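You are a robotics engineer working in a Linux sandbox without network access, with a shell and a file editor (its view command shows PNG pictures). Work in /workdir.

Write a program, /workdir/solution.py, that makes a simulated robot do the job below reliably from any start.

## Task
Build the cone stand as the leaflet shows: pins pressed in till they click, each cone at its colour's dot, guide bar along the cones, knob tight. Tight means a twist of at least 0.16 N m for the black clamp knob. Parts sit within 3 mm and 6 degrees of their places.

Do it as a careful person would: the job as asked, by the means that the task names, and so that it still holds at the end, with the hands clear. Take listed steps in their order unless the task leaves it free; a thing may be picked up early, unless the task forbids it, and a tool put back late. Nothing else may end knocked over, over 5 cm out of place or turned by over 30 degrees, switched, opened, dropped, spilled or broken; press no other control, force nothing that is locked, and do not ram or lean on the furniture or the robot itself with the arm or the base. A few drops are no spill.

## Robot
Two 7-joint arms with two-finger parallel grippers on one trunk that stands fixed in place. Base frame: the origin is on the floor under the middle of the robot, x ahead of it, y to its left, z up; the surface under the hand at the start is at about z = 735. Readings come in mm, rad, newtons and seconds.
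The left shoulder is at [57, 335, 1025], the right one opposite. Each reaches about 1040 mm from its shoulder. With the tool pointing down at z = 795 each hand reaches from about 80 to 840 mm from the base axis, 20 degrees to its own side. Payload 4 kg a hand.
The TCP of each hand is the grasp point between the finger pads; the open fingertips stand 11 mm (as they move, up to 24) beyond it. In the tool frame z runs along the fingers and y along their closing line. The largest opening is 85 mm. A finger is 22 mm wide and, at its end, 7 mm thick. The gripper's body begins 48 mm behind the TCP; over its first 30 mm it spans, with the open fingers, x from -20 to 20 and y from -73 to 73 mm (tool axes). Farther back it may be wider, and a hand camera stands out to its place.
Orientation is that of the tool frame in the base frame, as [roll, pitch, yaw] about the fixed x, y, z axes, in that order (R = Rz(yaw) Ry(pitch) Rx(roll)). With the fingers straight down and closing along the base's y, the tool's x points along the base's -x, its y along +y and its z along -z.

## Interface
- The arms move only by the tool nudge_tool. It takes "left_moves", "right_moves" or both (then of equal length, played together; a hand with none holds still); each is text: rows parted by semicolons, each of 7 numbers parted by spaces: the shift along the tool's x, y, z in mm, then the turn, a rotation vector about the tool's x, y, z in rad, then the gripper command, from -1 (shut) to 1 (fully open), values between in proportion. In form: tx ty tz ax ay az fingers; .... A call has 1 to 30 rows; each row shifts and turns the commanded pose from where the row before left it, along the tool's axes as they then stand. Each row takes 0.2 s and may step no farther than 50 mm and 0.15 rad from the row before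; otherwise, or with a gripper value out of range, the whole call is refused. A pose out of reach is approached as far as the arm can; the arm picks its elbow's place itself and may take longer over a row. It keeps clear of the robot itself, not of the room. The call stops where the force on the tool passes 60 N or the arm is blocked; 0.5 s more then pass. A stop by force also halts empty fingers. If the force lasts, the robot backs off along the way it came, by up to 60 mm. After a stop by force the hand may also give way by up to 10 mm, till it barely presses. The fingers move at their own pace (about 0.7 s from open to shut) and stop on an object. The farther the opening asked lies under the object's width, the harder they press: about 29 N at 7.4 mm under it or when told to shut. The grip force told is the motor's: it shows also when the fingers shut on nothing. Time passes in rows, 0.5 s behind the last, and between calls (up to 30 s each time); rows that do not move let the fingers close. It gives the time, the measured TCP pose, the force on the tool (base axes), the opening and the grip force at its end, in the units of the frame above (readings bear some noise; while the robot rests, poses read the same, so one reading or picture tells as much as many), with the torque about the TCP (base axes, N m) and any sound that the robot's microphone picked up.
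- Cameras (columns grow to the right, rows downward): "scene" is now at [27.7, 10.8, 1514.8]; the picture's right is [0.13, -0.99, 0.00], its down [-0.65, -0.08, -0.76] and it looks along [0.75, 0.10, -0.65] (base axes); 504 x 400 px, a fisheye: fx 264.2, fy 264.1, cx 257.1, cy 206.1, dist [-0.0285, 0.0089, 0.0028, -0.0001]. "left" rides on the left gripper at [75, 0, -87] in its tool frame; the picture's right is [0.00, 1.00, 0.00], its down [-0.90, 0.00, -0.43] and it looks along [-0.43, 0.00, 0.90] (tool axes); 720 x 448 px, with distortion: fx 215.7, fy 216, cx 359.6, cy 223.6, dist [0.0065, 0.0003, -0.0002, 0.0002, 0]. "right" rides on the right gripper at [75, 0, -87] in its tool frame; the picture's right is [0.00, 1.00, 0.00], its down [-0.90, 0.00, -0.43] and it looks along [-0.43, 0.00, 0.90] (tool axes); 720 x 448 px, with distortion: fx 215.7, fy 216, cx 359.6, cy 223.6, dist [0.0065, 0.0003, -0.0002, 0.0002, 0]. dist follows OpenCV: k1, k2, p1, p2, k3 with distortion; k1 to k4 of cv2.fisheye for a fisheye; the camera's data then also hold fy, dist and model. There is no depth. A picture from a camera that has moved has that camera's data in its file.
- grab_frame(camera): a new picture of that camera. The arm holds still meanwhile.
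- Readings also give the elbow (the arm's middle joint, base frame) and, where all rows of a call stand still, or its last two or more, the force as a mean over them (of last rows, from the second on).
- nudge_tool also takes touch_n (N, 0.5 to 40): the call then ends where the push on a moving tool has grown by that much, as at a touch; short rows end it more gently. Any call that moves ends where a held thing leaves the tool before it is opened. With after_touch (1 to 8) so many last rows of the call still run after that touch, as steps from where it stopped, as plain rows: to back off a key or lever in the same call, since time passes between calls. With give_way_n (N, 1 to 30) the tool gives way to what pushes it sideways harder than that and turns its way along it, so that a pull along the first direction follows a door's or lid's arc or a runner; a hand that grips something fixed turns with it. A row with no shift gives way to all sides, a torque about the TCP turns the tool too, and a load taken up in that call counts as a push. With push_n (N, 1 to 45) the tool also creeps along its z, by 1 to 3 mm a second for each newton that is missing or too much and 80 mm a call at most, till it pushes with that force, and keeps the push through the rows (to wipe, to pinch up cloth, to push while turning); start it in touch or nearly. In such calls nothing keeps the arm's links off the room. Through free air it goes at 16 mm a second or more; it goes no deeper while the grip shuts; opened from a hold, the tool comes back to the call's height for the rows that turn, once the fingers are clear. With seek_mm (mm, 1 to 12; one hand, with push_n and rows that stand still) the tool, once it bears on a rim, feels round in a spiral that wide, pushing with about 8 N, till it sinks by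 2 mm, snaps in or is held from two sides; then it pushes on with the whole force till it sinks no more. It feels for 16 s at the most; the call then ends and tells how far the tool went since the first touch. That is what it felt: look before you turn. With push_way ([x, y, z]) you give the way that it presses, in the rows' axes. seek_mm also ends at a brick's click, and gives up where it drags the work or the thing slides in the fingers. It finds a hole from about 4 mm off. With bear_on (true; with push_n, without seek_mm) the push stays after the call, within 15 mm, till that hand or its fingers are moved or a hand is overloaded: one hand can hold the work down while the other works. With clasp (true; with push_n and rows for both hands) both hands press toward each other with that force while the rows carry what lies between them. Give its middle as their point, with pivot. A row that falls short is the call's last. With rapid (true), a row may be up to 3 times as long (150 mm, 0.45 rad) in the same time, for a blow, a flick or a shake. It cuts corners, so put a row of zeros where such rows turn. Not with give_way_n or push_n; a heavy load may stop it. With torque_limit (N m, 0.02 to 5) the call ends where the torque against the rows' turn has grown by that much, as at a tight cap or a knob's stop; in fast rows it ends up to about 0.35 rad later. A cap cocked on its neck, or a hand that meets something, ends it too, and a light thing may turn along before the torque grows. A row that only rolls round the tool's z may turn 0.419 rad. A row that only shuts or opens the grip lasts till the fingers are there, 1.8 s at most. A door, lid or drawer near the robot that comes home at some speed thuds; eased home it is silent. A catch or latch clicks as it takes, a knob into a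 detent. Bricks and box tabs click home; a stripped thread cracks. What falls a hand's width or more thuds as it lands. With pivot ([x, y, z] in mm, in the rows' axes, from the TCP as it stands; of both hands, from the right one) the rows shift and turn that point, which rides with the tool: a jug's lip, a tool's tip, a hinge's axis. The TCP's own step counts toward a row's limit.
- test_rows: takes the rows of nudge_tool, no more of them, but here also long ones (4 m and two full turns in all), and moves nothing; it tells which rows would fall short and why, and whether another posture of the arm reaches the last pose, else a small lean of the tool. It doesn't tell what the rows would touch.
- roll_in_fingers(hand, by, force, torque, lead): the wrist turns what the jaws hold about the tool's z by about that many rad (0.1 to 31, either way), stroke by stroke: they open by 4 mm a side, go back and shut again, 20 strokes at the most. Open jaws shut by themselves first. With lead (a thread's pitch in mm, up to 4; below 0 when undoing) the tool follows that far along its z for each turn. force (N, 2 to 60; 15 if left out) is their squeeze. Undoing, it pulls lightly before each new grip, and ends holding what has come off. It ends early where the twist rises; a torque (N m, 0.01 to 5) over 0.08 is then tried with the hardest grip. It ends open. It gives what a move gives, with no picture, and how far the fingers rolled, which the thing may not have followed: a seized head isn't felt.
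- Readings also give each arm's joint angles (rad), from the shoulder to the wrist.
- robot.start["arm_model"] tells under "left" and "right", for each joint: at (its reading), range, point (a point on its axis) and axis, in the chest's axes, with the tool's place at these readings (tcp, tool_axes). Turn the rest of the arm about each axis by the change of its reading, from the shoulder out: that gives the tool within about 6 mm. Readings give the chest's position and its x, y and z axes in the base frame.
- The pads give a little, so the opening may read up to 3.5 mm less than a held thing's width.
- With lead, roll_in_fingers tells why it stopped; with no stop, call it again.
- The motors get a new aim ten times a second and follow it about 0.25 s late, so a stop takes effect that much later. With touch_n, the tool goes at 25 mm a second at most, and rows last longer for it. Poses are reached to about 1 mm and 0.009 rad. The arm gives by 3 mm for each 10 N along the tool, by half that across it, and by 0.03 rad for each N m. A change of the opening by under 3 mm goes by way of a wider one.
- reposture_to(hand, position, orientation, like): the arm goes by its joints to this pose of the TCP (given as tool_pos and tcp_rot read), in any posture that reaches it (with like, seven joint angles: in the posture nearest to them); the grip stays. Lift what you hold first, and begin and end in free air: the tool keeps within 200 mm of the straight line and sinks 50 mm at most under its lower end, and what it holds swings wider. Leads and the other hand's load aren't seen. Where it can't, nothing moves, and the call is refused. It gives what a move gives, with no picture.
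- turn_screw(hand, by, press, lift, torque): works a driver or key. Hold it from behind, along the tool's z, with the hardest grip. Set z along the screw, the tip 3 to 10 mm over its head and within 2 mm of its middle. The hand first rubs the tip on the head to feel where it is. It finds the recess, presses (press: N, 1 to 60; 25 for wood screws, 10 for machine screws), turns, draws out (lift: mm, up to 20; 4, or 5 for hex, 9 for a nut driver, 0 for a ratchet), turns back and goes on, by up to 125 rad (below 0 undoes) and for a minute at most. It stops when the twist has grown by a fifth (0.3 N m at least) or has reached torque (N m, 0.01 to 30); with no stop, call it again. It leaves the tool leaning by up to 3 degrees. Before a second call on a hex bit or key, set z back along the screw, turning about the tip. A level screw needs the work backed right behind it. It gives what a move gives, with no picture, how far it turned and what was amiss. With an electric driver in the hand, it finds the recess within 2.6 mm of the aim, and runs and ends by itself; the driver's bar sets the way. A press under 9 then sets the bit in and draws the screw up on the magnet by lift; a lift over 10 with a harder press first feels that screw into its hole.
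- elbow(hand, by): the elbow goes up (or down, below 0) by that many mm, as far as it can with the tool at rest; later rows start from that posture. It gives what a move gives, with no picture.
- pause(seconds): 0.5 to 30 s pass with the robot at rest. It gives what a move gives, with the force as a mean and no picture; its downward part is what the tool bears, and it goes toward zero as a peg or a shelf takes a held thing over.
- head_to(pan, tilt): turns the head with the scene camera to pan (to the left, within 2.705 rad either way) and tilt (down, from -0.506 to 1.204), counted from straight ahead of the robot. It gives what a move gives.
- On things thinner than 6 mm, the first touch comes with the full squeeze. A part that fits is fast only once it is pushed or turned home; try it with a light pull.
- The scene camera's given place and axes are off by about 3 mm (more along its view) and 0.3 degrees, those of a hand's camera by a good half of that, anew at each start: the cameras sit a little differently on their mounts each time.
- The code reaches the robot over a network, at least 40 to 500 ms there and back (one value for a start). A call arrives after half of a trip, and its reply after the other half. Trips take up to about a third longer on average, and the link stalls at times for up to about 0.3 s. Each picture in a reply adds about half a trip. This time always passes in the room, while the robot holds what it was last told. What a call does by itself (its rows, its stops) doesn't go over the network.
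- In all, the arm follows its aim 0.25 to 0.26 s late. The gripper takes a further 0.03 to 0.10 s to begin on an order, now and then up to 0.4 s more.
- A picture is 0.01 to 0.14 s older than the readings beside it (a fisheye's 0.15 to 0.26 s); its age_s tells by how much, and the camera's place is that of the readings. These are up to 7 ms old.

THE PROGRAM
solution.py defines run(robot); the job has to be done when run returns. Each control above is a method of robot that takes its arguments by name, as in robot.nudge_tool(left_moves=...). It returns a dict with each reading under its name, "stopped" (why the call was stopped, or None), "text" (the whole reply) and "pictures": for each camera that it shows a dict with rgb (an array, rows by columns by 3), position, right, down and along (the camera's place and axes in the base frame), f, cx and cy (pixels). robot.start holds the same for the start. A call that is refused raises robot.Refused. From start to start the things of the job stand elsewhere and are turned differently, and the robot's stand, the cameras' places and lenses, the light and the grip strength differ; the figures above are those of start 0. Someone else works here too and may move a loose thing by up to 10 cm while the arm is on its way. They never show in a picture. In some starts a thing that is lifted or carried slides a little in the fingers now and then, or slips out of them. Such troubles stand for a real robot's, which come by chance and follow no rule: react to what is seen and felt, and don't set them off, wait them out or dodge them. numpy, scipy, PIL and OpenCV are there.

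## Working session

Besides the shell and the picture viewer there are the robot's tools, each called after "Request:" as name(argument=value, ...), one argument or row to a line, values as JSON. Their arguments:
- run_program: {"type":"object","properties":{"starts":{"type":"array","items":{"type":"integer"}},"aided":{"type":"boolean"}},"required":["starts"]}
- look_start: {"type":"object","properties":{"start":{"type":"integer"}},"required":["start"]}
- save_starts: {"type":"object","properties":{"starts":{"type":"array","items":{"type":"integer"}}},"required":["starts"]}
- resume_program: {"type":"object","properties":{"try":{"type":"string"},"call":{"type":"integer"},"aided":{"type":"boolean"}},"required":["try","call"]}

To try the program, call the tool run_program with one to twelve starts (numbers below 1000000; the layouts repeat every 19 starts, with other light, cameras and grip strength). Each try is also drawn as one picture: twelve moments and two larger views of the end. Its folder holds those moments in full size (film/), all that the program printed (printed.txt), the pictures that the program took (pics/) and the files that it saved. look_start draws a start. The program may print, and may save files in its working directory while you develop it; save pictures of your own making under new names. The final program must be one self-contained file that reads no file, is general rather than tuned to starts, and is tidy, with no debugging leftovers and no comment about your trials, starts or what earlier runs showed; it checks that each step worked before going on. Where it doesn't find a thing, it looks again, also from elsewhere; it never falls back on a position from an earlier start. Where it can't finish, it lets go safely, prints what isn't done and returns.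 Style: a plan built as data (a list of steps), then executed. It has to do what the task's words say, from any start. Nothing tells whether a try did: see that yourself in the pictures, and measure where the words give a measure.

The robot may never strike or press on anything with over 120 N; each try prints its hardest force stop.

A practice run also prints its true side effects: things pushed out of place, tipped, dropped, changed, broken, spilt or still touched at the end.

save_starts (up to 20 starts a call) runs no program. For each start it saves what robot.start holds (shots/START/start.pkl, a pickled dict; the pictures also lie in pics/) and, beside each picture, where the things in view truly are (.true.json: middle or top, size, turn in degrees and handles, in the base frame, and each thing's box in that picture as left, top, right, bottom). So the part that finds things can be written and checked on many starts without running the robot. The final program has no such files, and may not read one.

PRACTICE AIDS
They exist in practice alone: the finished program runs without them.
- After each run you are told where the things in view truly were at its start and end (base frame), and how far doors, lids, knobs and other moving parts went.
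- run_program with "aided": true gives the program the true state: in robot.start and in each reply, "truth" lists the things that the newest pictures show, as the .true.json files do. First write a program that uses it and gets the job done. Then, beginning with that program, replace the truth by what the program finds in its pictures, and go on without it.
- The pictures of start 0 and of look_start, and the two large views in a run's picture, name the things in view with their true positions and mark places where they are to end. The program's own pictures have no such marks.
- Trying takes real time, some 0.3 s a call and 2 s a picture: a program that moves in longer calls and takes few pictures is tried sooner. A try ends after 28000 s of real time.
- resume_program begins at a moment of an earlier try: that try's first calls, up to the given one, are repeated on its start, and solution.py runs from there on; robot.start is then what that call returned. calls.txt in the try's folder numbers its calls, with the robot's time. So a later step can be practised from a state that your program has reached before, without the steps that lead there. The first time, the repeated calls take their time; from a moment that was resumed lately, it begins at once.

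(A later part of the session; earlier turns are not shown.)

View /workdir/tmp/o.png

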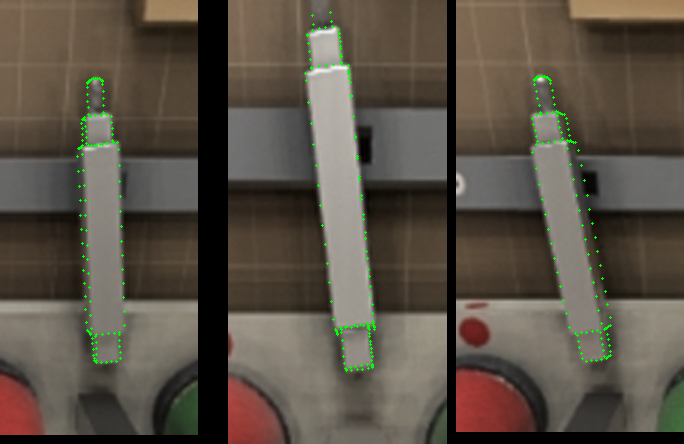

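```bash
cd /workdir; ls; cat build.sh; wc -l src/*.py
```

```text
__pycache__
a.py
build.sh
dev.py
ds.py
e1.py
ed.py
geo.py
lg.sh
mont.py
pics
rp.py
runs
shots
solution.py
src
st.sh
start0
stats.py
t1.py
t2.py
t3.py
t4.py
t5.py
t6.py
t7.py
tmp
up.py
xlib.py
#!/bin/bash
# build.sh            -> final solution.py
# build.sh dev [code] -> with recorder, plus optional extra python (e.g. 'PLAN=PLAN[:4]')
cd /workdir; cat src/[a-z]_*.py > solution.py
if [ "$1" = dev ]; then cat dev.py >> solution.py; echo "$2" >> solution.py; fi
python -m py_compile solution.py && wc -l solution.py
  184 src/a_geometry.py
  140 src/b_parts.py
  355 src/c_vision.py
  286 src/d_scene.py
  208 src/e_arm.py
  288 src/f_planner.py
  378 src/g_fitter.py
 1839 total
```

```bash
cd /workdir; cat src/g_fitter.py
```

```text
# ---------------------------------------------------------------- the work

PECKS = sorted(product(range(-3, 4), range(-1, 2)), key=norm)[:15]    # along and across the fingers
PRESS = 22.0          # on a pin, to make it click
KNOB_TWIST = 0.23     # N m; the task's 0.16 with room for the wrist sensor's noise
ATTEMPTS = 6


class Fitter:
    """Carries out the steps of the plan. A step that goes wrong raises Trouble."""

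    def __init__(self, robot):
        self.robot = robot
        self.arms = [Arm(robot, side) for side in ("right", "left")]
        self.scene = Scene()
        self.planner = Planner(self.scene, self.arms)
        self.dots = {}

    # ---- moving

    def carrier(self):
        return next((arm for arm in self.arms if arm.held), None)

    def move(self, arm, goal):
        if not alike(arm.aim, goal, 0.6, 0.3 * DEG):
            for stop in self.planner.route(arm, goal):
                arm.jump(stop)

    def park(self, arm):
        self.move(arm, self.planner.vantage(arm, self.planner.berth(arm), 300, np.pi))

    def travel(self, arm, goal):
        """Bring one hand to a pose, with the other out of its way."""
        for other in self.arms:
            if other is not arm:
                self.park(other)
        arm.errand = goal
        self.move(arm, goal)

    def descend(self, grasp, farther=0.0):
        """Go from the hover down to the grasp, or till a touch; gives how far the hand stayed above it."""
        arm, way = grasp.arm, (grasp.pose - grasp.hover)[:3, 3]
        self.travel(arm, grasp.hover)
        arm.retreat = grasp.hover
        arm.slide((grasp.pose - arm.aim)[:3, 3] + farther * unit(way))
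        return (arm.pose - grasp.pose)[2, 3]

    def lower(self, grasp, peck):
        """Lower the held part from its hover, a little aside; gives how high over its seat it stayed."""
        arm, across = grasp.arm, unit(grasp.pose[:3, 1] * (1, 1, 0))
        aside = arm.held.kind.catch * (peck[0] * np.cross(Z, across) + peck[1] * across)
        arm.back_off()
        arm.retreat = grasp.hover
        x, y, z = (grasp.pose - arm.aim)[:3, 3]
        if not arm.slide(aside + (x, y, 0), Z * (z - 12 - arm.doubt)):
            raise Trouble(f"the {arm.held.name} met nothing")
        return ((arm.pose - grasp.pose) @ arm.grip)[2, 3]

    def feel_in(self, grasp):
        """Lower the held part to its seat. If it meets a rim, lift it and try beside that spot."""
        arm, kind, heights = grasp.arm, grasp.arm.held.kind, {}

        def inside(height):
            rim = np.median(list(heights.values()))
            return height + arm.doubt < kind.caught or rim - height > kind.entry - kind.caught

        if arm.doubt >= MOST_DOUBT:
            raise Trouble(f"the {arm.held.name} lies badly in the fingers")
        self.travel(arm, grasp.hover)
        for peck in PECKS:
            heights[peck] = self.lower(grasp, peck)
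            best = min(heights, key=heights.get)
            if inside(heights[peck]) or inside(heights[best]) and inside(self.lower(grasp, best)):
                return
        raise Trouble(f"the {arm.held.name} didn't go in")

    # ---- looking

    def look(self, arm):
        """Take a picture, and notice loose things that are no longer where they were."""
        view, scene = arm.look(), self.scene
        for thing in scene.others(*(hand.held for hand in self.arms)):
            if thing.loose and not thing.socketed and scene.missing_in(view, thing):
                thing.known = False
                scene.find(thing, Search([view], thing.middle - 150, thing.middle + 150), CERTAIN)
        return view

    def lookers(self):
        """The arms that may go looking: a part is not carried aside for the other hand's sake."""
        return [self.carrier()] if self.carrier() else self.arms

    def looker(self, spot):
        return min(self.lookers(), key=lambda arm: norm(arm.shoulder - spot))

    def view_from(self, arm, spot, height, yaw=0.0):
        self.travel(arm, self.planner.vantage(arm, spot, height, yaw))
        if not arm.held:
            arm.spread(FULL_OPENING)
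        return arm.look()

    def tour(self, arm, yaw=0.0):
        """Views of one half of the mat and what lies around it."""
        spots = ((-40, 370), (100, 380), (90, 110), (-40, 130))
        return [self.view_from(arm, self.scene.mat.pose[:2, 3] + (x, arm.sign * y), 265, arm.sign * yaw)
                for x, y in spots]

    def find_base(self):
        """Find the base and the mat from high up."""
        views = [View(self.robot.start["pictures"][arm.side], arm.camera, FULL_OPENING) for arm in self.arms]
        for x in (430, 330, 520):
            views += [self.view_from(self.arms[0], (x, y), 310) for y in (80, -150)]
            search = Search(views, *TABLE_AREA, 3)
            if self.scene.find(self.scene.base, search, CERTAIN) and self.scene.find(self.scene.mat, search):
                return
        raise Trouble("the base on its mat is not to be seen")

    def survey(self):
        """Calibrate the hand cameras on the base, read its dots and find the parts."""
        scene, base, views = self.scene, self.scene.base, []
        for arm in self.arms:
            own = self.tour(arm) + [self.view_from(arm, base.middle + arm.sign * 20 * Y, 170, arm.sign * yaw)
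                                    for yaw in (0, np.pi / 2, np.pi)]
            pose, score = scene.judge(base, base.pose, own[-1:])
            if score < CERTAIN:
                self.find_base()
                raise Trouble("the base has moved")
            scene.note(base, calibrate(arm.camera, base.shape, pose, own[2:], ()), own)
            views += own
        self.dots = scene.dot_places(views)
        search = Search(views, *TABLE_AREA, 3)
        for thing in scene.things:
            found = thing.known or scene.find(thing, search, CERTAIN if thing.loose else SEEN)
            if not found and thing.name in STOCK:
                self.locate(thing)
        for thing in scene.things:
            if thing.loose and not thing.known:
                self.locate(thing)

    def locate(self, thing):
        """Look for a thing around its last place, then all over the table; says whether it was found."""
        views = []
        if thing.pose is not None:
            centre, reach = thing.middle, 200 + thing.shape.radius
            views += [self.view_from(self.looker(centre), centre[:2] + offset, 220)
                      for offset in ((-50, -70), (50, 0), (-50, 70))]
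            if self.close_in(thing, views, centre - reach, centre + reach):
                return True
        views += [view for arm in self.lookers() for view in self.tour(arm, np.pi / 2)]
        return self.close_in(thing, views, *TABLE_AREA) or self.scene.find(thing, Search(views, *TABLE_AREA))

    def close_in(self, thing, views, low, high):
        """Add close views of the likeliest places till the thing is surely found; says whether it was."""
        search = Search(list(views), low, high)
        if self.scene.find(thing, search, CERTAIN):
            return True
        for pose, _ in self.scene.candidates(thing, search)[:3 * thing.loose]:
            spot = apply(pose, thing.shape.middle)
            arm = self.looker(spot)
            with suppress(Trouble):
                views += [self.view_from(arm, spot, 90, arm.sign * yaw) for yaw in (0, np.pi / 2)]
            if self.scene.find(thing, Search(views, spot - 100, spot + 100), (SEEN + CERTAIN) / 2):
                return True
        return False

    def inspect(self, arm, thing):
        """Look at a loose thing from close by; gives how far from the expected place it is."""
        before, view = thing.middle, self.look(arm)
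        if not thing.known or not self.scene.confirm(thing, view):
            raise Trouble(f"the {thing.name} is not where it was")
        return norm(thing.middle - before)

    def check_base(self, view):
        if not self.scene.confirm_base(view):
            raise Trouble("the base is not where it was")

    def check_seated(self, arm, thing, seat):
        """See that a part sits in its place, from other sides too if the first look leaves doubt."""
        views = [arm.look()]
        for yaw in (0, arm.sign * np.pi / 2, None):
            self.check_base(views[-1])
            if self.scene.confirm_seated(thing, seat, views):
                return
            if yaw is not None:
                views.append(self.view_from(arm, thing.middle, thing.middle[2] - TABLE_Z + 110, yaw))
        raise Trouble(f"the {thing.name} doesn't sit in its place")

    # ---- handling

    def pick(self, thing, goal):
        """Take a thing up; gives where to put it for a new grip, or None if it can go to the goal."""
        moved = np.inf
        for _ in range(4):
            move = self.planner.first_move(thing, goal)
            grasp = move.grasp
            if grasp is None:
                raise Trouble(f"the {thing.name} can't be gripped where it is")
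            grasp.arm.spread(grasp.opening)
            self.travel(grasp.arm, grasp.hover)
            if moved < 5:
                break
            moved = self.inspect(grasp.arm, thing)
        arm = grasp.arm
        if self.descend(grasp) > 3:
            raise Trouble(f"the fingers met something over the {thing.name}")
        if norm(arm.reading("force")) > TOUCH / 2:
            arm.slide(2 * Z)
        if self.inspect(arm, thing) > 5:
            raise Trouble(f"the {thing.name} has moved")
        arm.take(thing)
        arm.retreat = shift(z=(grasp.hover - arm.aim)[2, 3]) @ arm.aim
        arm.back_off()
        return move.stage

    def bring(self, arm, target, lift):
        """Hold the part over the place that target() gives, seeing how it lies in the fingers."""
        for look in range(5):
            grasp = self.planner.delivery(arm, target(), lift)
            if grasp is None:
                raise Trouble(f"the {arm.held.name} can't be put there as it is held")
            if look and alike(arm.aim, grasp.hover, 3, 3 * DEG):
                break
            self.travel(arm, grasp.hover)
            view = self.look(arm)
            arm.check_grip(view)
            self.check_base(view)
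        return grasp

    def put_down(self, arm, stage):
        thing = arm.held
        grasp = self.bring(arm, lambda: stage, 30)
        self.descend(grasp, farther=40)
        arm.release(grasp.opening)
        thing.pose = self.scene.settled(thing, thing.pose)
        self.rise_over(arm, thing)
        self.inspect(arm, thing)

    def rise_over(self, arm, thing):
        above = arm.within_reach(shift(z=approach(thing)) @ arm.aim)
        arm.back_off()
        if above[2, 3] > arm.aim[2, 3] + 5:
            self.move(arm, above)

    def fetch(self, name, goal):
        """Take up a part of that name with a grip that can put it at the goal."""
        scene = self.scene
        for _ in range(5):
            spare = [thing for thing in scene.named(name) if thing.loose and (thing.known or self.locate(thing))]
            if not spare:
                raise Trouble(f"no {name} is to be seen")
            stage = self.pick(*self.planner.next_to_move(spare, goal))
            if stage is None:
                return
            self.put_down(self.carrier(), stage)
        raise Trouble(f"no {name} could be gripped well")

    # ---- the steps

    def install(self, name, place, height):
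        """Put a part on the base: at that place along it or that colour's dot, its foot at that height."""
        scene, seat = self.scene, shift(self.dots.get(place, place), 0, height)
        if not scene.base.known and not self.locate(scene.base):
            raise Trouble("the base is not to be seen")
        if not self.carrier():
            self.fetch(name, scene.target(seat))
        arm = self.carrier()
        thing, arm.sounds = arm.held, ""
        thing.sockets.append(scene.target(seat))
        grasp = self.bring(arm, lambda: scene.target(seat), thing.kind.entry + HOVER)
        self.feel_in(grasp)
        if name == "pin":
            arm.slide(-30 * Z, step=2, touch=PRESS)
            arm.ease_off()
            if not arm.heard_click():
                raise Trouble("the pin didn't click")
        arm.release(grasp.opening)
        if name == "pin":
            thing.pose, thing.seat = scene.target(seat), seat
            arm.back_off()
        else:
            self.rise_over(arm, thing)
            self.check_seated(arm, thing, seat)

    def tighten(self, name, height):
        """Screw the knob down till it takes the twist."""
        knob = self.scene.named(name)[0]
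        if knob.loose:
            self.install(name, 0, height + knob.kind.entry)
        grasp = self.planner.from_above(knob, [knob.pose])
        arm = grasp.arm
        arm.spread(grasp.opening)
        if self.descend(grasp) > 4:
            raise Trouble("the fingers met something over the knob")
        tight = arm.screw(KNOB_TWIST)
        arm.back_off()
        self.check_seated(arm, knob, shift(z=height) if tight else knob.seat)
        if not tight:
            raise Trouble("the knob is not tight")

    def straighten(self, name):
        """Tightening turns the bar within the play of its joints: guide it back between the fingers."""
        bar = self.scene.named(name)[0]
        for _ in range(4):
            nominal = self.scene.base.pose @ bar.seat
            grasp = self.planner.from_above(bar, [nominal @ shift(x) for x in (-100, 100)])
            arm = grasp.arm
            view = self.view_from(arm, nominal[:3, 3], nominal[2, 3] - TABLE_Z + 80)
            self.check_base(view)
            twist, offset = self.scene.bar_error(bar, view)
            if abs(twist) < 1.5 * DEG and offset < 2:
                return
            arm.spread(70)
            if self.descend(grasp) > 4:
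                raise Trouble("the fingers met something over the bar")
            for opening in (50, 38, 29, bar.kind.width + 1.5, 50):
                arm.spread(opening)
            arm.back_off()
        raise Trouble("the bar doesn't stay along the cones")

    # ---- when something goes wrong

    def recover(self, let_go):
        """Bring the hands into free air, and lay down a part that is held badly or, with let_go, any."""
        for arm in self.arms:
            arm.barred.append(arm.errand)
            with suppress(Trouble):
                arm.back_off()
            if arm.held and (let_go or arm.doubt >= MOST_DOUBT):
                with suppress(Trouble):
                    self.put_down(arm, self.planner.resting_place(arm))

    def attempt(self, step):
        """Do a step, again if it goes wrong; says whether it is done."""
        for attempt in range(1, ATTEMPTS + 1):
            try:
                step.action(self, *step.arguments)
                return True
            except (Trouble, ValueError) as trouble:
                print(f"{step.title}: {trouble}")
                self.recover(let_go=attempt % 2 == 0)
        return False

    def withdraw(self):
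        for arm in self.arms:
            with suppress(Trouble):
                self.park(arm)


# ---------------------------------------------------------------- the plan


@dataclass
class Step:
    title: str
    action: callable
    arguments: tuple = ()


ENDS_FIRST = sorted(PIN_PLACES, key=lambda x: (x < 0, -abs(x)))
PLAN = [
    Step("find the base", Fitter.find_base),
    Step("find the parts", Fitter.survey),
    *[Step(f"{name} at {x:+} mm", Fitter.install, (name, x, height))
      for name, height in (("pin", 6), ("pad", 20), ("insert", 32)) for x in ENDS_FIRST],
    *[Step(f"{colour} cone at its dot", Fitter.install, (f"{colour} cone", colour, 32)) for colour in HUES],
    Step("black mast into the base", Fitter.install, ("lower mast", 0, 7)),
    Step("silver mast into the black one", Fitter.install, ("upper mast", 0, 102)),
    Step("guide bar onto the mast", Fitter.install, ("bar", 0, 190)),
    Step("knob onto the stud", Fitter.install, ("knob", 0, 208)),
    Step("knob tight", Fitter.tighten, ("knob", 202)),
    Step("guide bar along the cones", Fitter.straighten, ("bar",)),
]


def run(robot):
    fitter = Fitter(robot)
    undone = list(dropwhile(fitter.attempt, PLAN))
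    fitter.withdraw()
    print("Not done: " + "; ".join(step.title for step in undone) if undone else "The cone stand is built.")
```

```bash
cd /workdir; cat src/e_arm.py src/f_planner.py
```

```text
# ---------------------------------------------------------------- the arms

DOWN = turn(Y * np.pi)
SHOULDER = np.array([57.0, -335.0, 1025.0])    # the right one; the left arm is its mirror image
UPPER_ARM, FOREARM, HAND = 421.0, 314.0, 309.5
SHORTEST_SPAN, LONGEST_SPAN = 262.0, 724.0     # from shoulder to wrist
JOINT_LIMITS = np.array([1.9, 2.1, 0.1, 2.5, 1.6, 1.95, 2.93])
TOUCH, STUCK = 4.5, 8.0                        # forces that end a move down and a move up
MOST_DOUBT = 22.0                              # a part that has slid farther is gripped anew


class Arm:
    """One arm, kept with its elbow up, and what its hand holds."""

    def __init__(self, robot, side):
        self.robot, self.side, self.reply = robot, side, robot.start
        self.sign = 1 if side == "left" else -1
        self.mirror = np.diag([1.0, -self.sign, 1.0, 1.0])
        self.shoulder = apply(self.mirror, SHOULDER)
        self.aim = self.pose
        self.opening = FULL_OPENING
        self.camera = Camera(robot.start["pictures"][side], self.aim[:3, 3])
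        self.held, self.grip = None, None    # a thing, and its pose in the tool frame
        self.width = 0.0                     # of that thing, where it is gripped
        self.doubt = 0.0                     # how far it seems to have slid
        self.retreat = None                  # the pose in free air from which it came down
        self.errand = self.aim               # the pose to which it was last sent
        self.barred = []                     # errands that ended in trouble
        self.sounds = ""

    def reading(self, name):
        return self.reply[f"{self.side}_{name}"]

    @property
    def pose(self):
        pose = shift(*self.reading("tool_pos"))
        pose[:3, :3] = Rotation.from_euler("xyz", self.reading("tcp_rot")).as_matrix()
        return pose

    def heard_click(self):
        return "snap" in self.sounds or "click" in self.sounds

    def body(self):
        """Points on the hand and on what it holds, in the tool frame."""
        if self.held is None:
            return gripper_points(round(self.opening))
        return np.vstack([gripper_points(round(self.held.kind.width)),
                          apply(self.grip, self.held.shape.points)])

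    def span(self, pose):
        return norm(apply(pose, -HAND * Z) - self.shoulder)

    def posture(self, pose):
        """The joint angles for a pose, or None if it is out of reach."""
        span = self.span(pose)
        if not SHORTEST_SPAN <= span <= LONGEST_SPAN:
            return None
        pose = self.mirror @ pose @ self.mirror
        x, y, z = apply(pose, -HAND * Z) - SHOULDER
        swing = np.arctan2(y, x)
        bend = np.arccos((span ** 2 - UPPER_ARM ** 2 - FOREARM ** 2) / (2 * UPPER_ARM * FOREARM))
        lean = np.arccos(z / span) - np.arctan2(FOREARM * np.sin(bend), UPPER_ARM + FOREARM * np.cos(bend))
        wrist = turn(Y * -(lean + bend)) @ turn(Z * -swing) @ pose
        twist = wrapped(np.arctan2(wrist[1, 2], wrist[0, 2]), np.pi)
        wrist = turn(Z * -twist) @ wrist
        flex = np.arctan2(wrist[0, 2], wrist[2, 2])
        roll = wrapped(np.pi - heading(turn(Y * -flex) @ wrist))
        joints = np.array([swing, lean, 0, bend, -twist, flex, roll])
        return joints if np.all(abs(joints) < JOINT_LIMITS) else None

    def pose_at(self, joints):
        swing, lean, _, bend, twist, flex, roll = joints
        pose = (shift(*SHOULDER) @ turn(Z * swing) @ turn(Y * lean) @ shift(z=UPPER_ARM)
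                @ turn(Y * bend) @ shift(z=FOREARM) @ turn(Z * -twist)
                @ turn(Y * flex) @ shift(z=HAND) @ turn(Z * (np.pi - roll)))
        return self.mirror @ pose @ self.mirror

    def within_reach(self, pose):
        """The pose, moved level toward the shoulder or away from it as far as the arm needs."""
        way = apply(pose, -HAND * Z) - self.shoulder
        span = np.clip(norm(way), SHORTEST_SPAN + 1, LONGEST_SPAN - 1)
        level = way * (1, 1, 0)
        return shift(*unit(level) * (np.sqrt(max(span ** 2 - way[2] ** 2, 0)) - norm(level))) @ pose

    def call(self, control, **arguments):
        """Run one of the robot's controls; gives why it stopped early, or None."""
        try:
            self.reply = getattr(self.robot, control)(**arguments)
        except self.robot.Refused as refusal:
            raise Trouble(f"the robot refused a move: {refusal}") from refusal
        self.sounds += str(self.reply.get("heard") or "")
        return self.reply["stopped"]

    def arrived(self, goal, stopped):
        """Take stock after a move: where the hand is, and whether it still holds its part."""
        short = not stopped and not alike(self.pose, goal, 7 + norm(self.reading("force")), 3 * DEG)
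        self.aim = self.pose if stopped or short else goal
        if self.held and ("left the tool" in (stopped or "") or not self.firm()):
            self.rows(np.zeros((5, 6)))
            if not self.firm():
                self.note_slip()
        if short:
            raise Trouble(f"the {self.side} arm fell short")

    def firm(self):
        return self.gripping() and self.reading("width") > self.width - 3.3

    def note_slip(self):
        """The fingers have closed farther: the part is gone, or hangs by its narrow end."""
        thing, kind = self.held, self.held.kind
        if self.gripping():
            self.grip = self.grip @ shift(z=kind.hold - kind.shape.height)
            self.width, self.doubt = self.reading("width"), np.inf
            raise Trouble(f"the {thing.name} has slid to its end in the {self.side} hand")
        self.held, thing.pose, thing.known = None, self.pose @ self.grip, False
        raise Trouble(f"the {thing.name} slipped out of the {self.side} hand")

    def gripping(self):
        return self.reading("width") > 3 and self.reading("grasp_force") > 3

    def rows(self, rows, **options):
        fingers = 2 * self.opening / FULL_OPENING - 1
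        text = "; ".join(" ".join(f"{value:.4f}" for value in (*row, fingers)) for row in rows)
        return self.call("nudge_tool", **{f"{self.side}_moves": text}, **options)

    def slide(self, *ways, step=4.0, touch=TOUCH):
        """Move along straight lines, till the push grows by `touch`; says whether it did."""
        rows = []
        for way in ways:
            count = int(np.clip(np.ceil(norm(way) / step), 1, 26))
            rows += [[*(way @ self.aim[:3, :3] / count), 0, 0, 0]] * count
        stopped = self.rows(rows, touch_n=touch)
        self.arrived(shift(*sum(ways)) @ self.aim, stopped)
        return bool(stopped)

    def jump(self, goal):
        """Move by the joints, through free air."""
        joints = self.posture(goal)
        if joints is None or alike(self.aim, goal, 12, 6 * DEG):
            joints = self.reading("joint angles")
        stopped = self.call("reposture_to", hand=self.side, position=goal[:3, 3].tolist(),
                            orientation=Rotation.from_matrix(goal[:3, :3]).as_euler("xyz").tolist(),
                            like=[float(angle) for angle in joints])
        self.arrived(goal, stopped)
        if stopped:
            raise Trouble(f"the {self.side} hand was stopped: {stopped}")

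    def spread(self, opening):
        """Open or shut the fingers."""
        if opening != self.opening:
            self.opening = opening
            self.rows(np.zeros((2, 6)))

    def take(self, thing):
        """Shut the fingers on a thing; they centre it and square it up."""
        kind, opening, seen = thing.kind, self.opening, inv(self.pose) @ thing.pose
        self.spread(0)
        if not self.gripping() or abs(self.reading("width") - kind.width) > 3 + 0.08 * kind.width:
            self.spread(opening)
            raise Trouble(f"the fingers didn't get hold of the {thing.name}")
        x, _, z = apply(seen, Z * kind.hold)
        self.grip = shift(x, 0, z) @ turn(Y * np.arctan2(seen[0, 2], seen[2, 2])) @ shift(z=-kind.hold)
        self.held, self.width, self.doubt = thing, self.reading("width"), 0.0
        thing.socketed, thing.views = False, []

    def check_grip(self, view):
        """See how the held part lies in the fingers."""
        pose = held_pose(self.held, view)
        self.doubt += apart(pose, self.held.pose)[0]
        if self.doubt < MOST_DOUBT:
            self.held.pose, self.grip = pose, inv(view.tool) @ pose

    def ease_off(self):
        if norm(self.reading("force")) > 3:
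            self.jump(shift(z=0.2) @ self.pose)

    def release(self, opening):
        self.ease_off()
        thing, self.held = self.held, None
        thing.pose = self.pose @ self.grip
        self.spread(opening)

    def back_off(self):
        """Go straight back to the free air from which the hand came down; a part that is stuck stays."""
        if self.retreat is not None and self.slide((self.retreat - self.aim)[:3, 3], step=5, touch=STUCK):
            if self.held:
                self.release(self.held.kind.width + PLAY)
            self.slide((self.retreat - self.aim)[:3, 3], step=5, touch=2 * STUCK)
            self.retreat = None
            raise Trouble(f"something held the {self.side} hand back")
        self.retreat = None

    def screw(self, twist):
        """Roll what lies between the fingers till it takes that twist; says whether it did."""
        stopped = None
        for _ in range(6):
            stopped = stopped or self.call("roll_in_fingers", hand=self.side, by=31, force=15, torque=twist, lead=1)
        self.aim, self.opening = self.pose, self.reading("width")
        return "torque asked for" in (stopped or "")

    def look(self):
        picture = self.robot.grab_frame(camera=self.side)["pictures"][self.side]
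        view = View(picture, self.camera, min(self.reading("width"), FULL_OPENING))
        if self.held:
            self.held.pose = view.tool @ self.grip
        return view


# ---------------------------------------------------------------- grasps and routes

PITCHES = (0, 12, -12, 24, -24, 36, -36, 48, -48, 60, -60, 75, -75, 90, -90, 110, -110, 130, -130)
ROUGH_GRIPS = list(product((0, 8, -8, 25, -25), (0, 0.5)))    # slanted, or nearer to the part's foot
PLAY, TIGHT_PLAY = 14.0, 5.0    # the fingers open this much wider than a part
CRUISE = 130.0       # least height over the table at which a hand or its load crosses it
HOVER = 20.0         # a part stops this far over the rim that it is to enter
REGRASP_COST = 8.0


@dataclass
class Grasp:
    """A pose of the tool on a part, and the pose in free air from which it is approached."""
    arm: Arm
    pose: np.ndarray
    hover: np.ndarray
    cost: float
    opening: float = FULL_OPENING


@dataclass
class Move:
    """How a part is taken up, and where it is put down for a new grip, if it needs one."""
    cost: float
    grasp: Grasp
    stage: np.ndarray


class Planner:
    """Chooses hands, grasps and routes that are in reach and clear of the things."""

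    def __init__(self, scene, arms):
        self.scene, self.arms = scene, arms

    def berth(self, arm):
        """The spot over which a hand waits while the other works."""
        mat = self.scene.mat
        aside = max(arm.sign * mat.pose[1, 3] + 135, 0) if mat.known else 0
        return arm.shoulder[:2] + (max(300 - 0.45 * aside, 170), arm.sign * aside)

    def trespasses(self, arm, pose):
        """Whether the hand or the wrist would come too near to the waiting arm."""
        ends = apply(pose, [0 * Z, -HAND * Z])[:, :2]
        return any(norm(ends - self.berth(other), axis=1).min() < 230 for other in self.arms if other is not arm)

    def tool_on(self, kind, pose, spin, pitch=0, roll=0):
        """The tool's pose on a part, the fingertips just clear of the floor; None if they miss it."""
        tip = fingertip(kind.width)
        tool = (pose @ shift(z=kind.hold) @ turn(Z * spin) @ turn(Y * (pitch * DEG + np.pi))
                @ turn(X * roll * DEG) @ shift(z=kind.depth - tip))
        if tool[2, 2] > 0.1 or abs(tool[2, 1]) > 0.36:
            return None
        tips = apply(tool, corners(22, kind.width, tip) + corners(22, kind.width + 14, tip)
                     + corners(22, kind.width + PLAY + 16, fingertip(kind.width + PLAY)))
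        tool = shift(z=max((self.scene.floor(tips) + 1.8 - tips[:, 2]).max(), 0)) @ tool
        x, y, z = apply(inv(tool) @ pose, Z * kind.hold)
        return tool @ shift(y=y) if z < tip - 2 and abs(x) < 9 else None

    def rated(self, thing, tool, lift, arms):
        """The grasp for each arm that can bring the tool there from above."""
        way = unit(Z - tool[:3, 1] * tool[2, 1])
        hover = shift(*way * lift) @ tool
        grasps = []
        for arm in arms:
            postures = [arm.posture(tool), arm.posture(hover)]
            if any(joints is None or abs(joints[4]) > 1.4 for joints in postures) or self.trespasses(arm, hover):
                continue
            strain = max(arm.span(hover) - 700, 0) / 8 + 4 * max(abs(postures[0][6]) - 2.4, 0)
            strain += 15 * sum(alike(hover, barred, 25, 20 * DEG) for barred in arm.barred)
            grasps.append(Grasp(arm, tool, hover, strain + 0.1 * abs(postures[0][6])))
        if not grasps:
            return []
        opening = thing.kind.width + PLAY
        cost = self.crowding(thing, tool, way * lift, opening)
        if cost > 8:
            tight = thing.kind.width + TIGHT_PLAY
            cost, opening = min((cost, opening), (self.crowding(thing, tool, way * lift, tight) + 6, tight))
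        cost += 5 * angle_between(tool[:3, 2], -Z) ** 2
        return [replace(grasp, cost=grasp.cost + cost, opening=opening) for grasp in grasps if cost < np.inf]

    def crowding(self, thing, tool, way, opening):
        """A cost for how near the hand comes to other things as it rises that way; endless if it hits one."""
        hand = apply(tool, gripper_points(round(opening)))
        if not self.scene.in_bounds(hand) or hand[norm(hand - tool[:3, 3], axis=1) > 70, 2].min() < TABLE_Z + 12:
            return np.inf
        gap = 14.0
        for rise in np.arange(0, norm(way), 15):
            gap = min(gap, self.scene.gap(hand + unit(way) * rise, [thing]))
            if gap < 0.5:
                return np.inf
        return (14 - gap) ** 2 / 10

    def options(self, thing, pose, lift, grips=((0, 0),)):
        """The best grasp of a thing in that pose, for each arm and pitch that has one."""
        best = {}
        if self.scene.covering(thing, pose):
            return best
        pose = levelled(thing.kind, pose)
        for pitch, spin, (roll, lower) in product(PITCHES, thing.kind.spins(), grips):
            tool = self.tool_on(thing.kind, pose @ shift(z=-lower * thing.kind.hold), spin, pitch, roll)
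            for grasp in self.rated(thing, tool, lift, self.arms) if tool is not None else ():
                grasp.cost += abs(pitch) / 30 + abs(roll) / 2 + 6 * lower
                if grasp.cost < best.setdefault((grasp.arm, pitch), grasp).cost:
                    best[grasp.arm, pitch] = grasp
        return best

    def stages(self, thing, tilts=()):
        """Poses in which a thing can be put down on the mat: as it rests, or with one of these tilts."""
        poses = [shift(*spot[:2]) @ pose for spot in self.scene.free_spots(thing, 4)
                 for degrees in thing.kind.rests + tilts if degrees < 180
                 for pose in resting(thing.kind, degrees, spot[2], 45 * DEG)]
        return [pose for pose in poses if self.scene.gap(apply(pose, thing.shape.points), [thing]) > 10]

    def first_move(self, thing, goal):
        """The cheapest way to bring a thing to the goal or, with no goal, out of the way."""
        starts = self.options(thing, thing.pose, approach(thing))
        ends = {} if goal is None else self.options(thing, goal, thing.kind.entry + HOVER)
        moves = [link(starts, ends)]
        if thing.name == "knob" and tilt(thing.pose) > 10 * DEG:
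            moves[0].cost += 10 * REGRASP_COST    # so short a part is gripped crookedly unless it stands
        if moves[0].cost < min(cheapest(starts), REGRASP_COST) + cheapest(ends) + REGRASP_COST:
            return moves[0]
        if cheapest(starts) > REGRASP_COST and not thing.socketed:
            starts = self.options(thing, thing.pose, approach(thing), ROUGH_GRIPS)
        stages = self.stages(thing)
        options = [self.options(thing, pose, 30) for pose in stages]
        onward = [0 if goal is None else REGRASP_COST + link(there, ends).cost for there in options]
        links = np.array([[REGRASP_COST + link(a, b).cost for b in options] for a in options])
        for _ in range(2):
            onward = [min(rest, *(row + onward)) for rest, row in zip(onward, links)]
        for pose, there, rest in zip(stages, options, onward):
            moves.append(link(starts, there, pose))
            moves[-1].cost += rest
        return min(moves, key=attrgetter("cost"))

    def next_to_move(self, spare, goal):
        """The handiest of the spare parts and the goal, or else a thing that is in their way and None."""
        spare = sorted(spare, key=lambda thing: norm(thing.middle - goal[:3, 3]))
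        costs = {}
        for thing in spare:
            costs[thing] = self.first_move(thing, goal).cost
            if costs[thing] < REGRASP_COST / 2:
                break
        if min(costs.values()) < np.inf:
            return min(costs, key=costs.get), goal
        places = np.vstack([apply(pose, spare[0].shape.points) for pose in [goal] + [t.pose for t in spare]])
        gaps = {other: other.distance(places).min() for other in self.scene.others() if other.loose}
        for other in sorted(gaps, key=lambda other: gaps[other] + 100 * (other in spare)):
            if gaps[other] < 100 and not other.socketed and self.first_move(other, None).grasp:
                return other, None
        raise Trouble(f"no {spare[0].name} can be reached")

    def from_above(self, thing, poses):
        """The best grasp along a part's axis, in any of these poses."""
        tools = [self.tool_on(thing.kind, pose, spin) for pose in poses for spin in thing.kind.spins()]
        grasps = [grasp for tool in tools if tool is not None
                  for grasp in self.rated(thing, tool, approach(thing), self.arms)]
        if not grasps:
            raise Trouble(f"the {thing.name} can't be reached from above")
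        return min(grasps, key=attrgetter("cost"))

    def resting_place(self, arm):
        """Where the hand can best lay down what it holds. A rod held by its end is laid aslant."""
        for tilts in ((), (65,), (50,)):
            choices = [(self.delivery(arm, pose, 30), pose) for pose in self.stages(arm.held, tilts)]
            choices = [(grasp.cost + 10 * tilt(pose), pose) for grasp, pose in choices if grasp]
            if choices:
                return min(choices, key=itemgetter(0))[1]
        raise Trouble(f"there is no room to lay the {arm.held.name} down")

    def delivery(self, arm, goal, lift):
        """The best pose of the hand that puts its part, as it is held, at the goal."""
        thing = arm.held
        goal = levelled(thing.kind, goal)
        grasps = [grasp for spin in thing.kind.spins()
                  for grasp in self.rated(thing, goal @ turn(Z * spin) @ inv(arm.grip), lift, [arm])]
        return min(grasps, key=lambda grasp: grasp.cost + min(apart(arm.aim, grasp.pose)[1] * 3, 0.7), default=None)

    def slack(self, arm, stops):
        """By how much the hand keeps more room than it needs on its way through these poses."""
        postures = [arm.posture(stop) for stop in stops]
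        if any(joints is None for joints in postures[1:]):
            return -np.inf
        body, ignored = arm.body(), [arm.held]
        ends = [(stop[:2, 3], self.scene.gap(apply(stop, body), ignored) - 3) for stop in (stops[0], stops[-1])]
        least = np.inf
        for (a, start), (b, end) in pairwise(zip(stops, postures)):
            distance, angle = apart(a, b)
            for share in np.linspace(0, 1, int(distance / 20 + angle / 0.15) + 3)[1:]:
                straight = shift(*(b - a)[:3, 3] * share) @ a
                pose = straight if start is None else arm.pose_at(start + share * (end - start))
                points = apply(pose, body)
                if apart(pose, straight)[0] > 120 or not self.scene.in_bounds(points + (5, 5, 0)):
                    return -np.inf
                wanted = min(18, *(gap + 0.15 * norm(pose[:2, 3] - place) for place, gap in ends))
                least = min(least, self.scene.gap(points, ignored) - wanted)
        return least

    def turning_places(self, arm, poses):
        """Poses over the berth with the wrist rolled as in the given ones; there it has room to roll."""
        berth = arm.posture(arm.within_reach(shift(*self.berth(arm), TABLE_Z + 320) @ turn(Z * np.pi) @ DOWN))
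        return [arm.pose_at([*berth[:6], joints[6]]) for joints in map(arm.posture, poses) if joints is not None]

    def route(self, arm, goal):
        """Poses through which the hand gets to the goal: up, across and down."""
        routes = []
        nearby = alike(shift(z=(goal - arm.aim)[2, 3]) @ arm.aim, goal, 45, 25 * DEG)
        for detour, height in product((False, True), [0] * nearby + list(CRUISE + np.arange(0, 180, 25))):
            first, last = raised(arm, arm.aim, height), raised(arm, goal, height)
            bends = [first, *self.turning_places(arm, [first, last] * detour), last]
            stops = [arm.aim]
            for stop in [first] + [pose for a, b in pairwise(bends) for pose in (*between(arm, a, b, height), b)]:
                if not alike(stop, stops[-1], 4, DEG) and not alike(stop, goal, 4, DEG):
                    stops.append(stop)
            routes.append((self.slack(arm, stops + [goal]), stops[1:] + [goal]))
            if routes[-1][0] >= 0:
                break
        slack, stops = max(routes, key=itemgetter(0))
        if slack < -6:
            raise Trouble(f"the {arm.side} hand has no free way")
        return stops

    def vantage(self, arm, spot, height, yaw):
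        """A free pose that looks down on a spot, turned near to that yaw without a long roll of the wrist."""
        roll, spot = arm.reading("joint angles")[6], np.maximum(spot[:2], self.scene.bounds() + 120)
        for lift in (0, 50, 100, 150):
            choices = []
            for change in np.arange(-180, 180, 15) * DEG:
                pose = arm.within_reach(shift(*spot, TABLE_Z + height + lift) @ turn(Z * (yaw + change)) @ DOWN)
                joints, points = arm.posture(pose), apply(pose, arm.body())
                if joints is not None and self.scene.in_bounds(points) and self.scene.gap(points, [arm.held]) > 22:
                    choices.append((abs(change) + 0.7 * (abs(joints[6] - roll) > 4), pose))
            if choices:
                return min(choices, key=itemgetter(0))[1]
        raise Trouble(f"the {arm.side} hand can't get a view from there")


def cheapest(options):
    return min((grasp.cost for grasp in options.values()), default=np.inf)


def link(starts, ends, stage=None):
    """The cheapest grip that suits both ends of a move."""
    moves = [Move(grasp.cost + ends[key].cost, grasp, stage) for key, grasp in starts.items() if key in ends]
    return min(moves, key=attrgetter("cost"), default=Move(np.inf, None, None))


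def lacking(arm, pose, height):
    """How far the hand or its load hangs below that height over the table."""
    return max(TABLE_Z + height - apply(pose, arm.body())[:, 2].min(), 0)


def swung_up(arm, joints, height):
    """The pose of these joint angles, lifted by the shoulder till nothing hangs below that height."""
    while lacking(arm, arm.pose_at(joints), height) and joints[1] > -1:
        joints[1] -= 0.02
    return arm.pose_at(joints)


def raised(arm, pose, height):
    """The pose lifted to that height: straight up if the arm can."""
    above, joints = arm.within_reach(shift(z=lacking(arm, pose, height)) @ pose), arm.posture(pose)
    return above if joints is None or arm.posture(above) is not None else swung_up(arm, joints, height)


def between(arm, first, last, height):
    """Poses that part a long move of the joints into short ones, none below that height."""
    start, end = arm.posture(first), arm.posture(last)
    if start is None or end is None:
        return []
    count = int(abs(end - start)[:6].max() / 0.8)
    return [swung_up(arm, joints, height) for joints in np.linspace(start, end, count + 2)[1:-1]]


def levelled(kind, pose):
    """The same look of a round part, with its x axis level."""
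    if kind.sides:
        return pose
    axis = pose[:3, 2] if tilt(pose) > DEG else X
    return kind.spun_like(pose, turn(Z * np.arctan2(axis[0], -axis[1])) @ turn(X * tilt(pose)))


def approach(thing):
    """From how far above its grasp the hand looks at a thing and comes down on it."""
    grip_z = apply(thing.pose, Z * thing.kind.hold)[2]
    return apply(thing.pose, thing.shape.points)[:, 2].max() - grip_z + thing.kind.depth + 22
```

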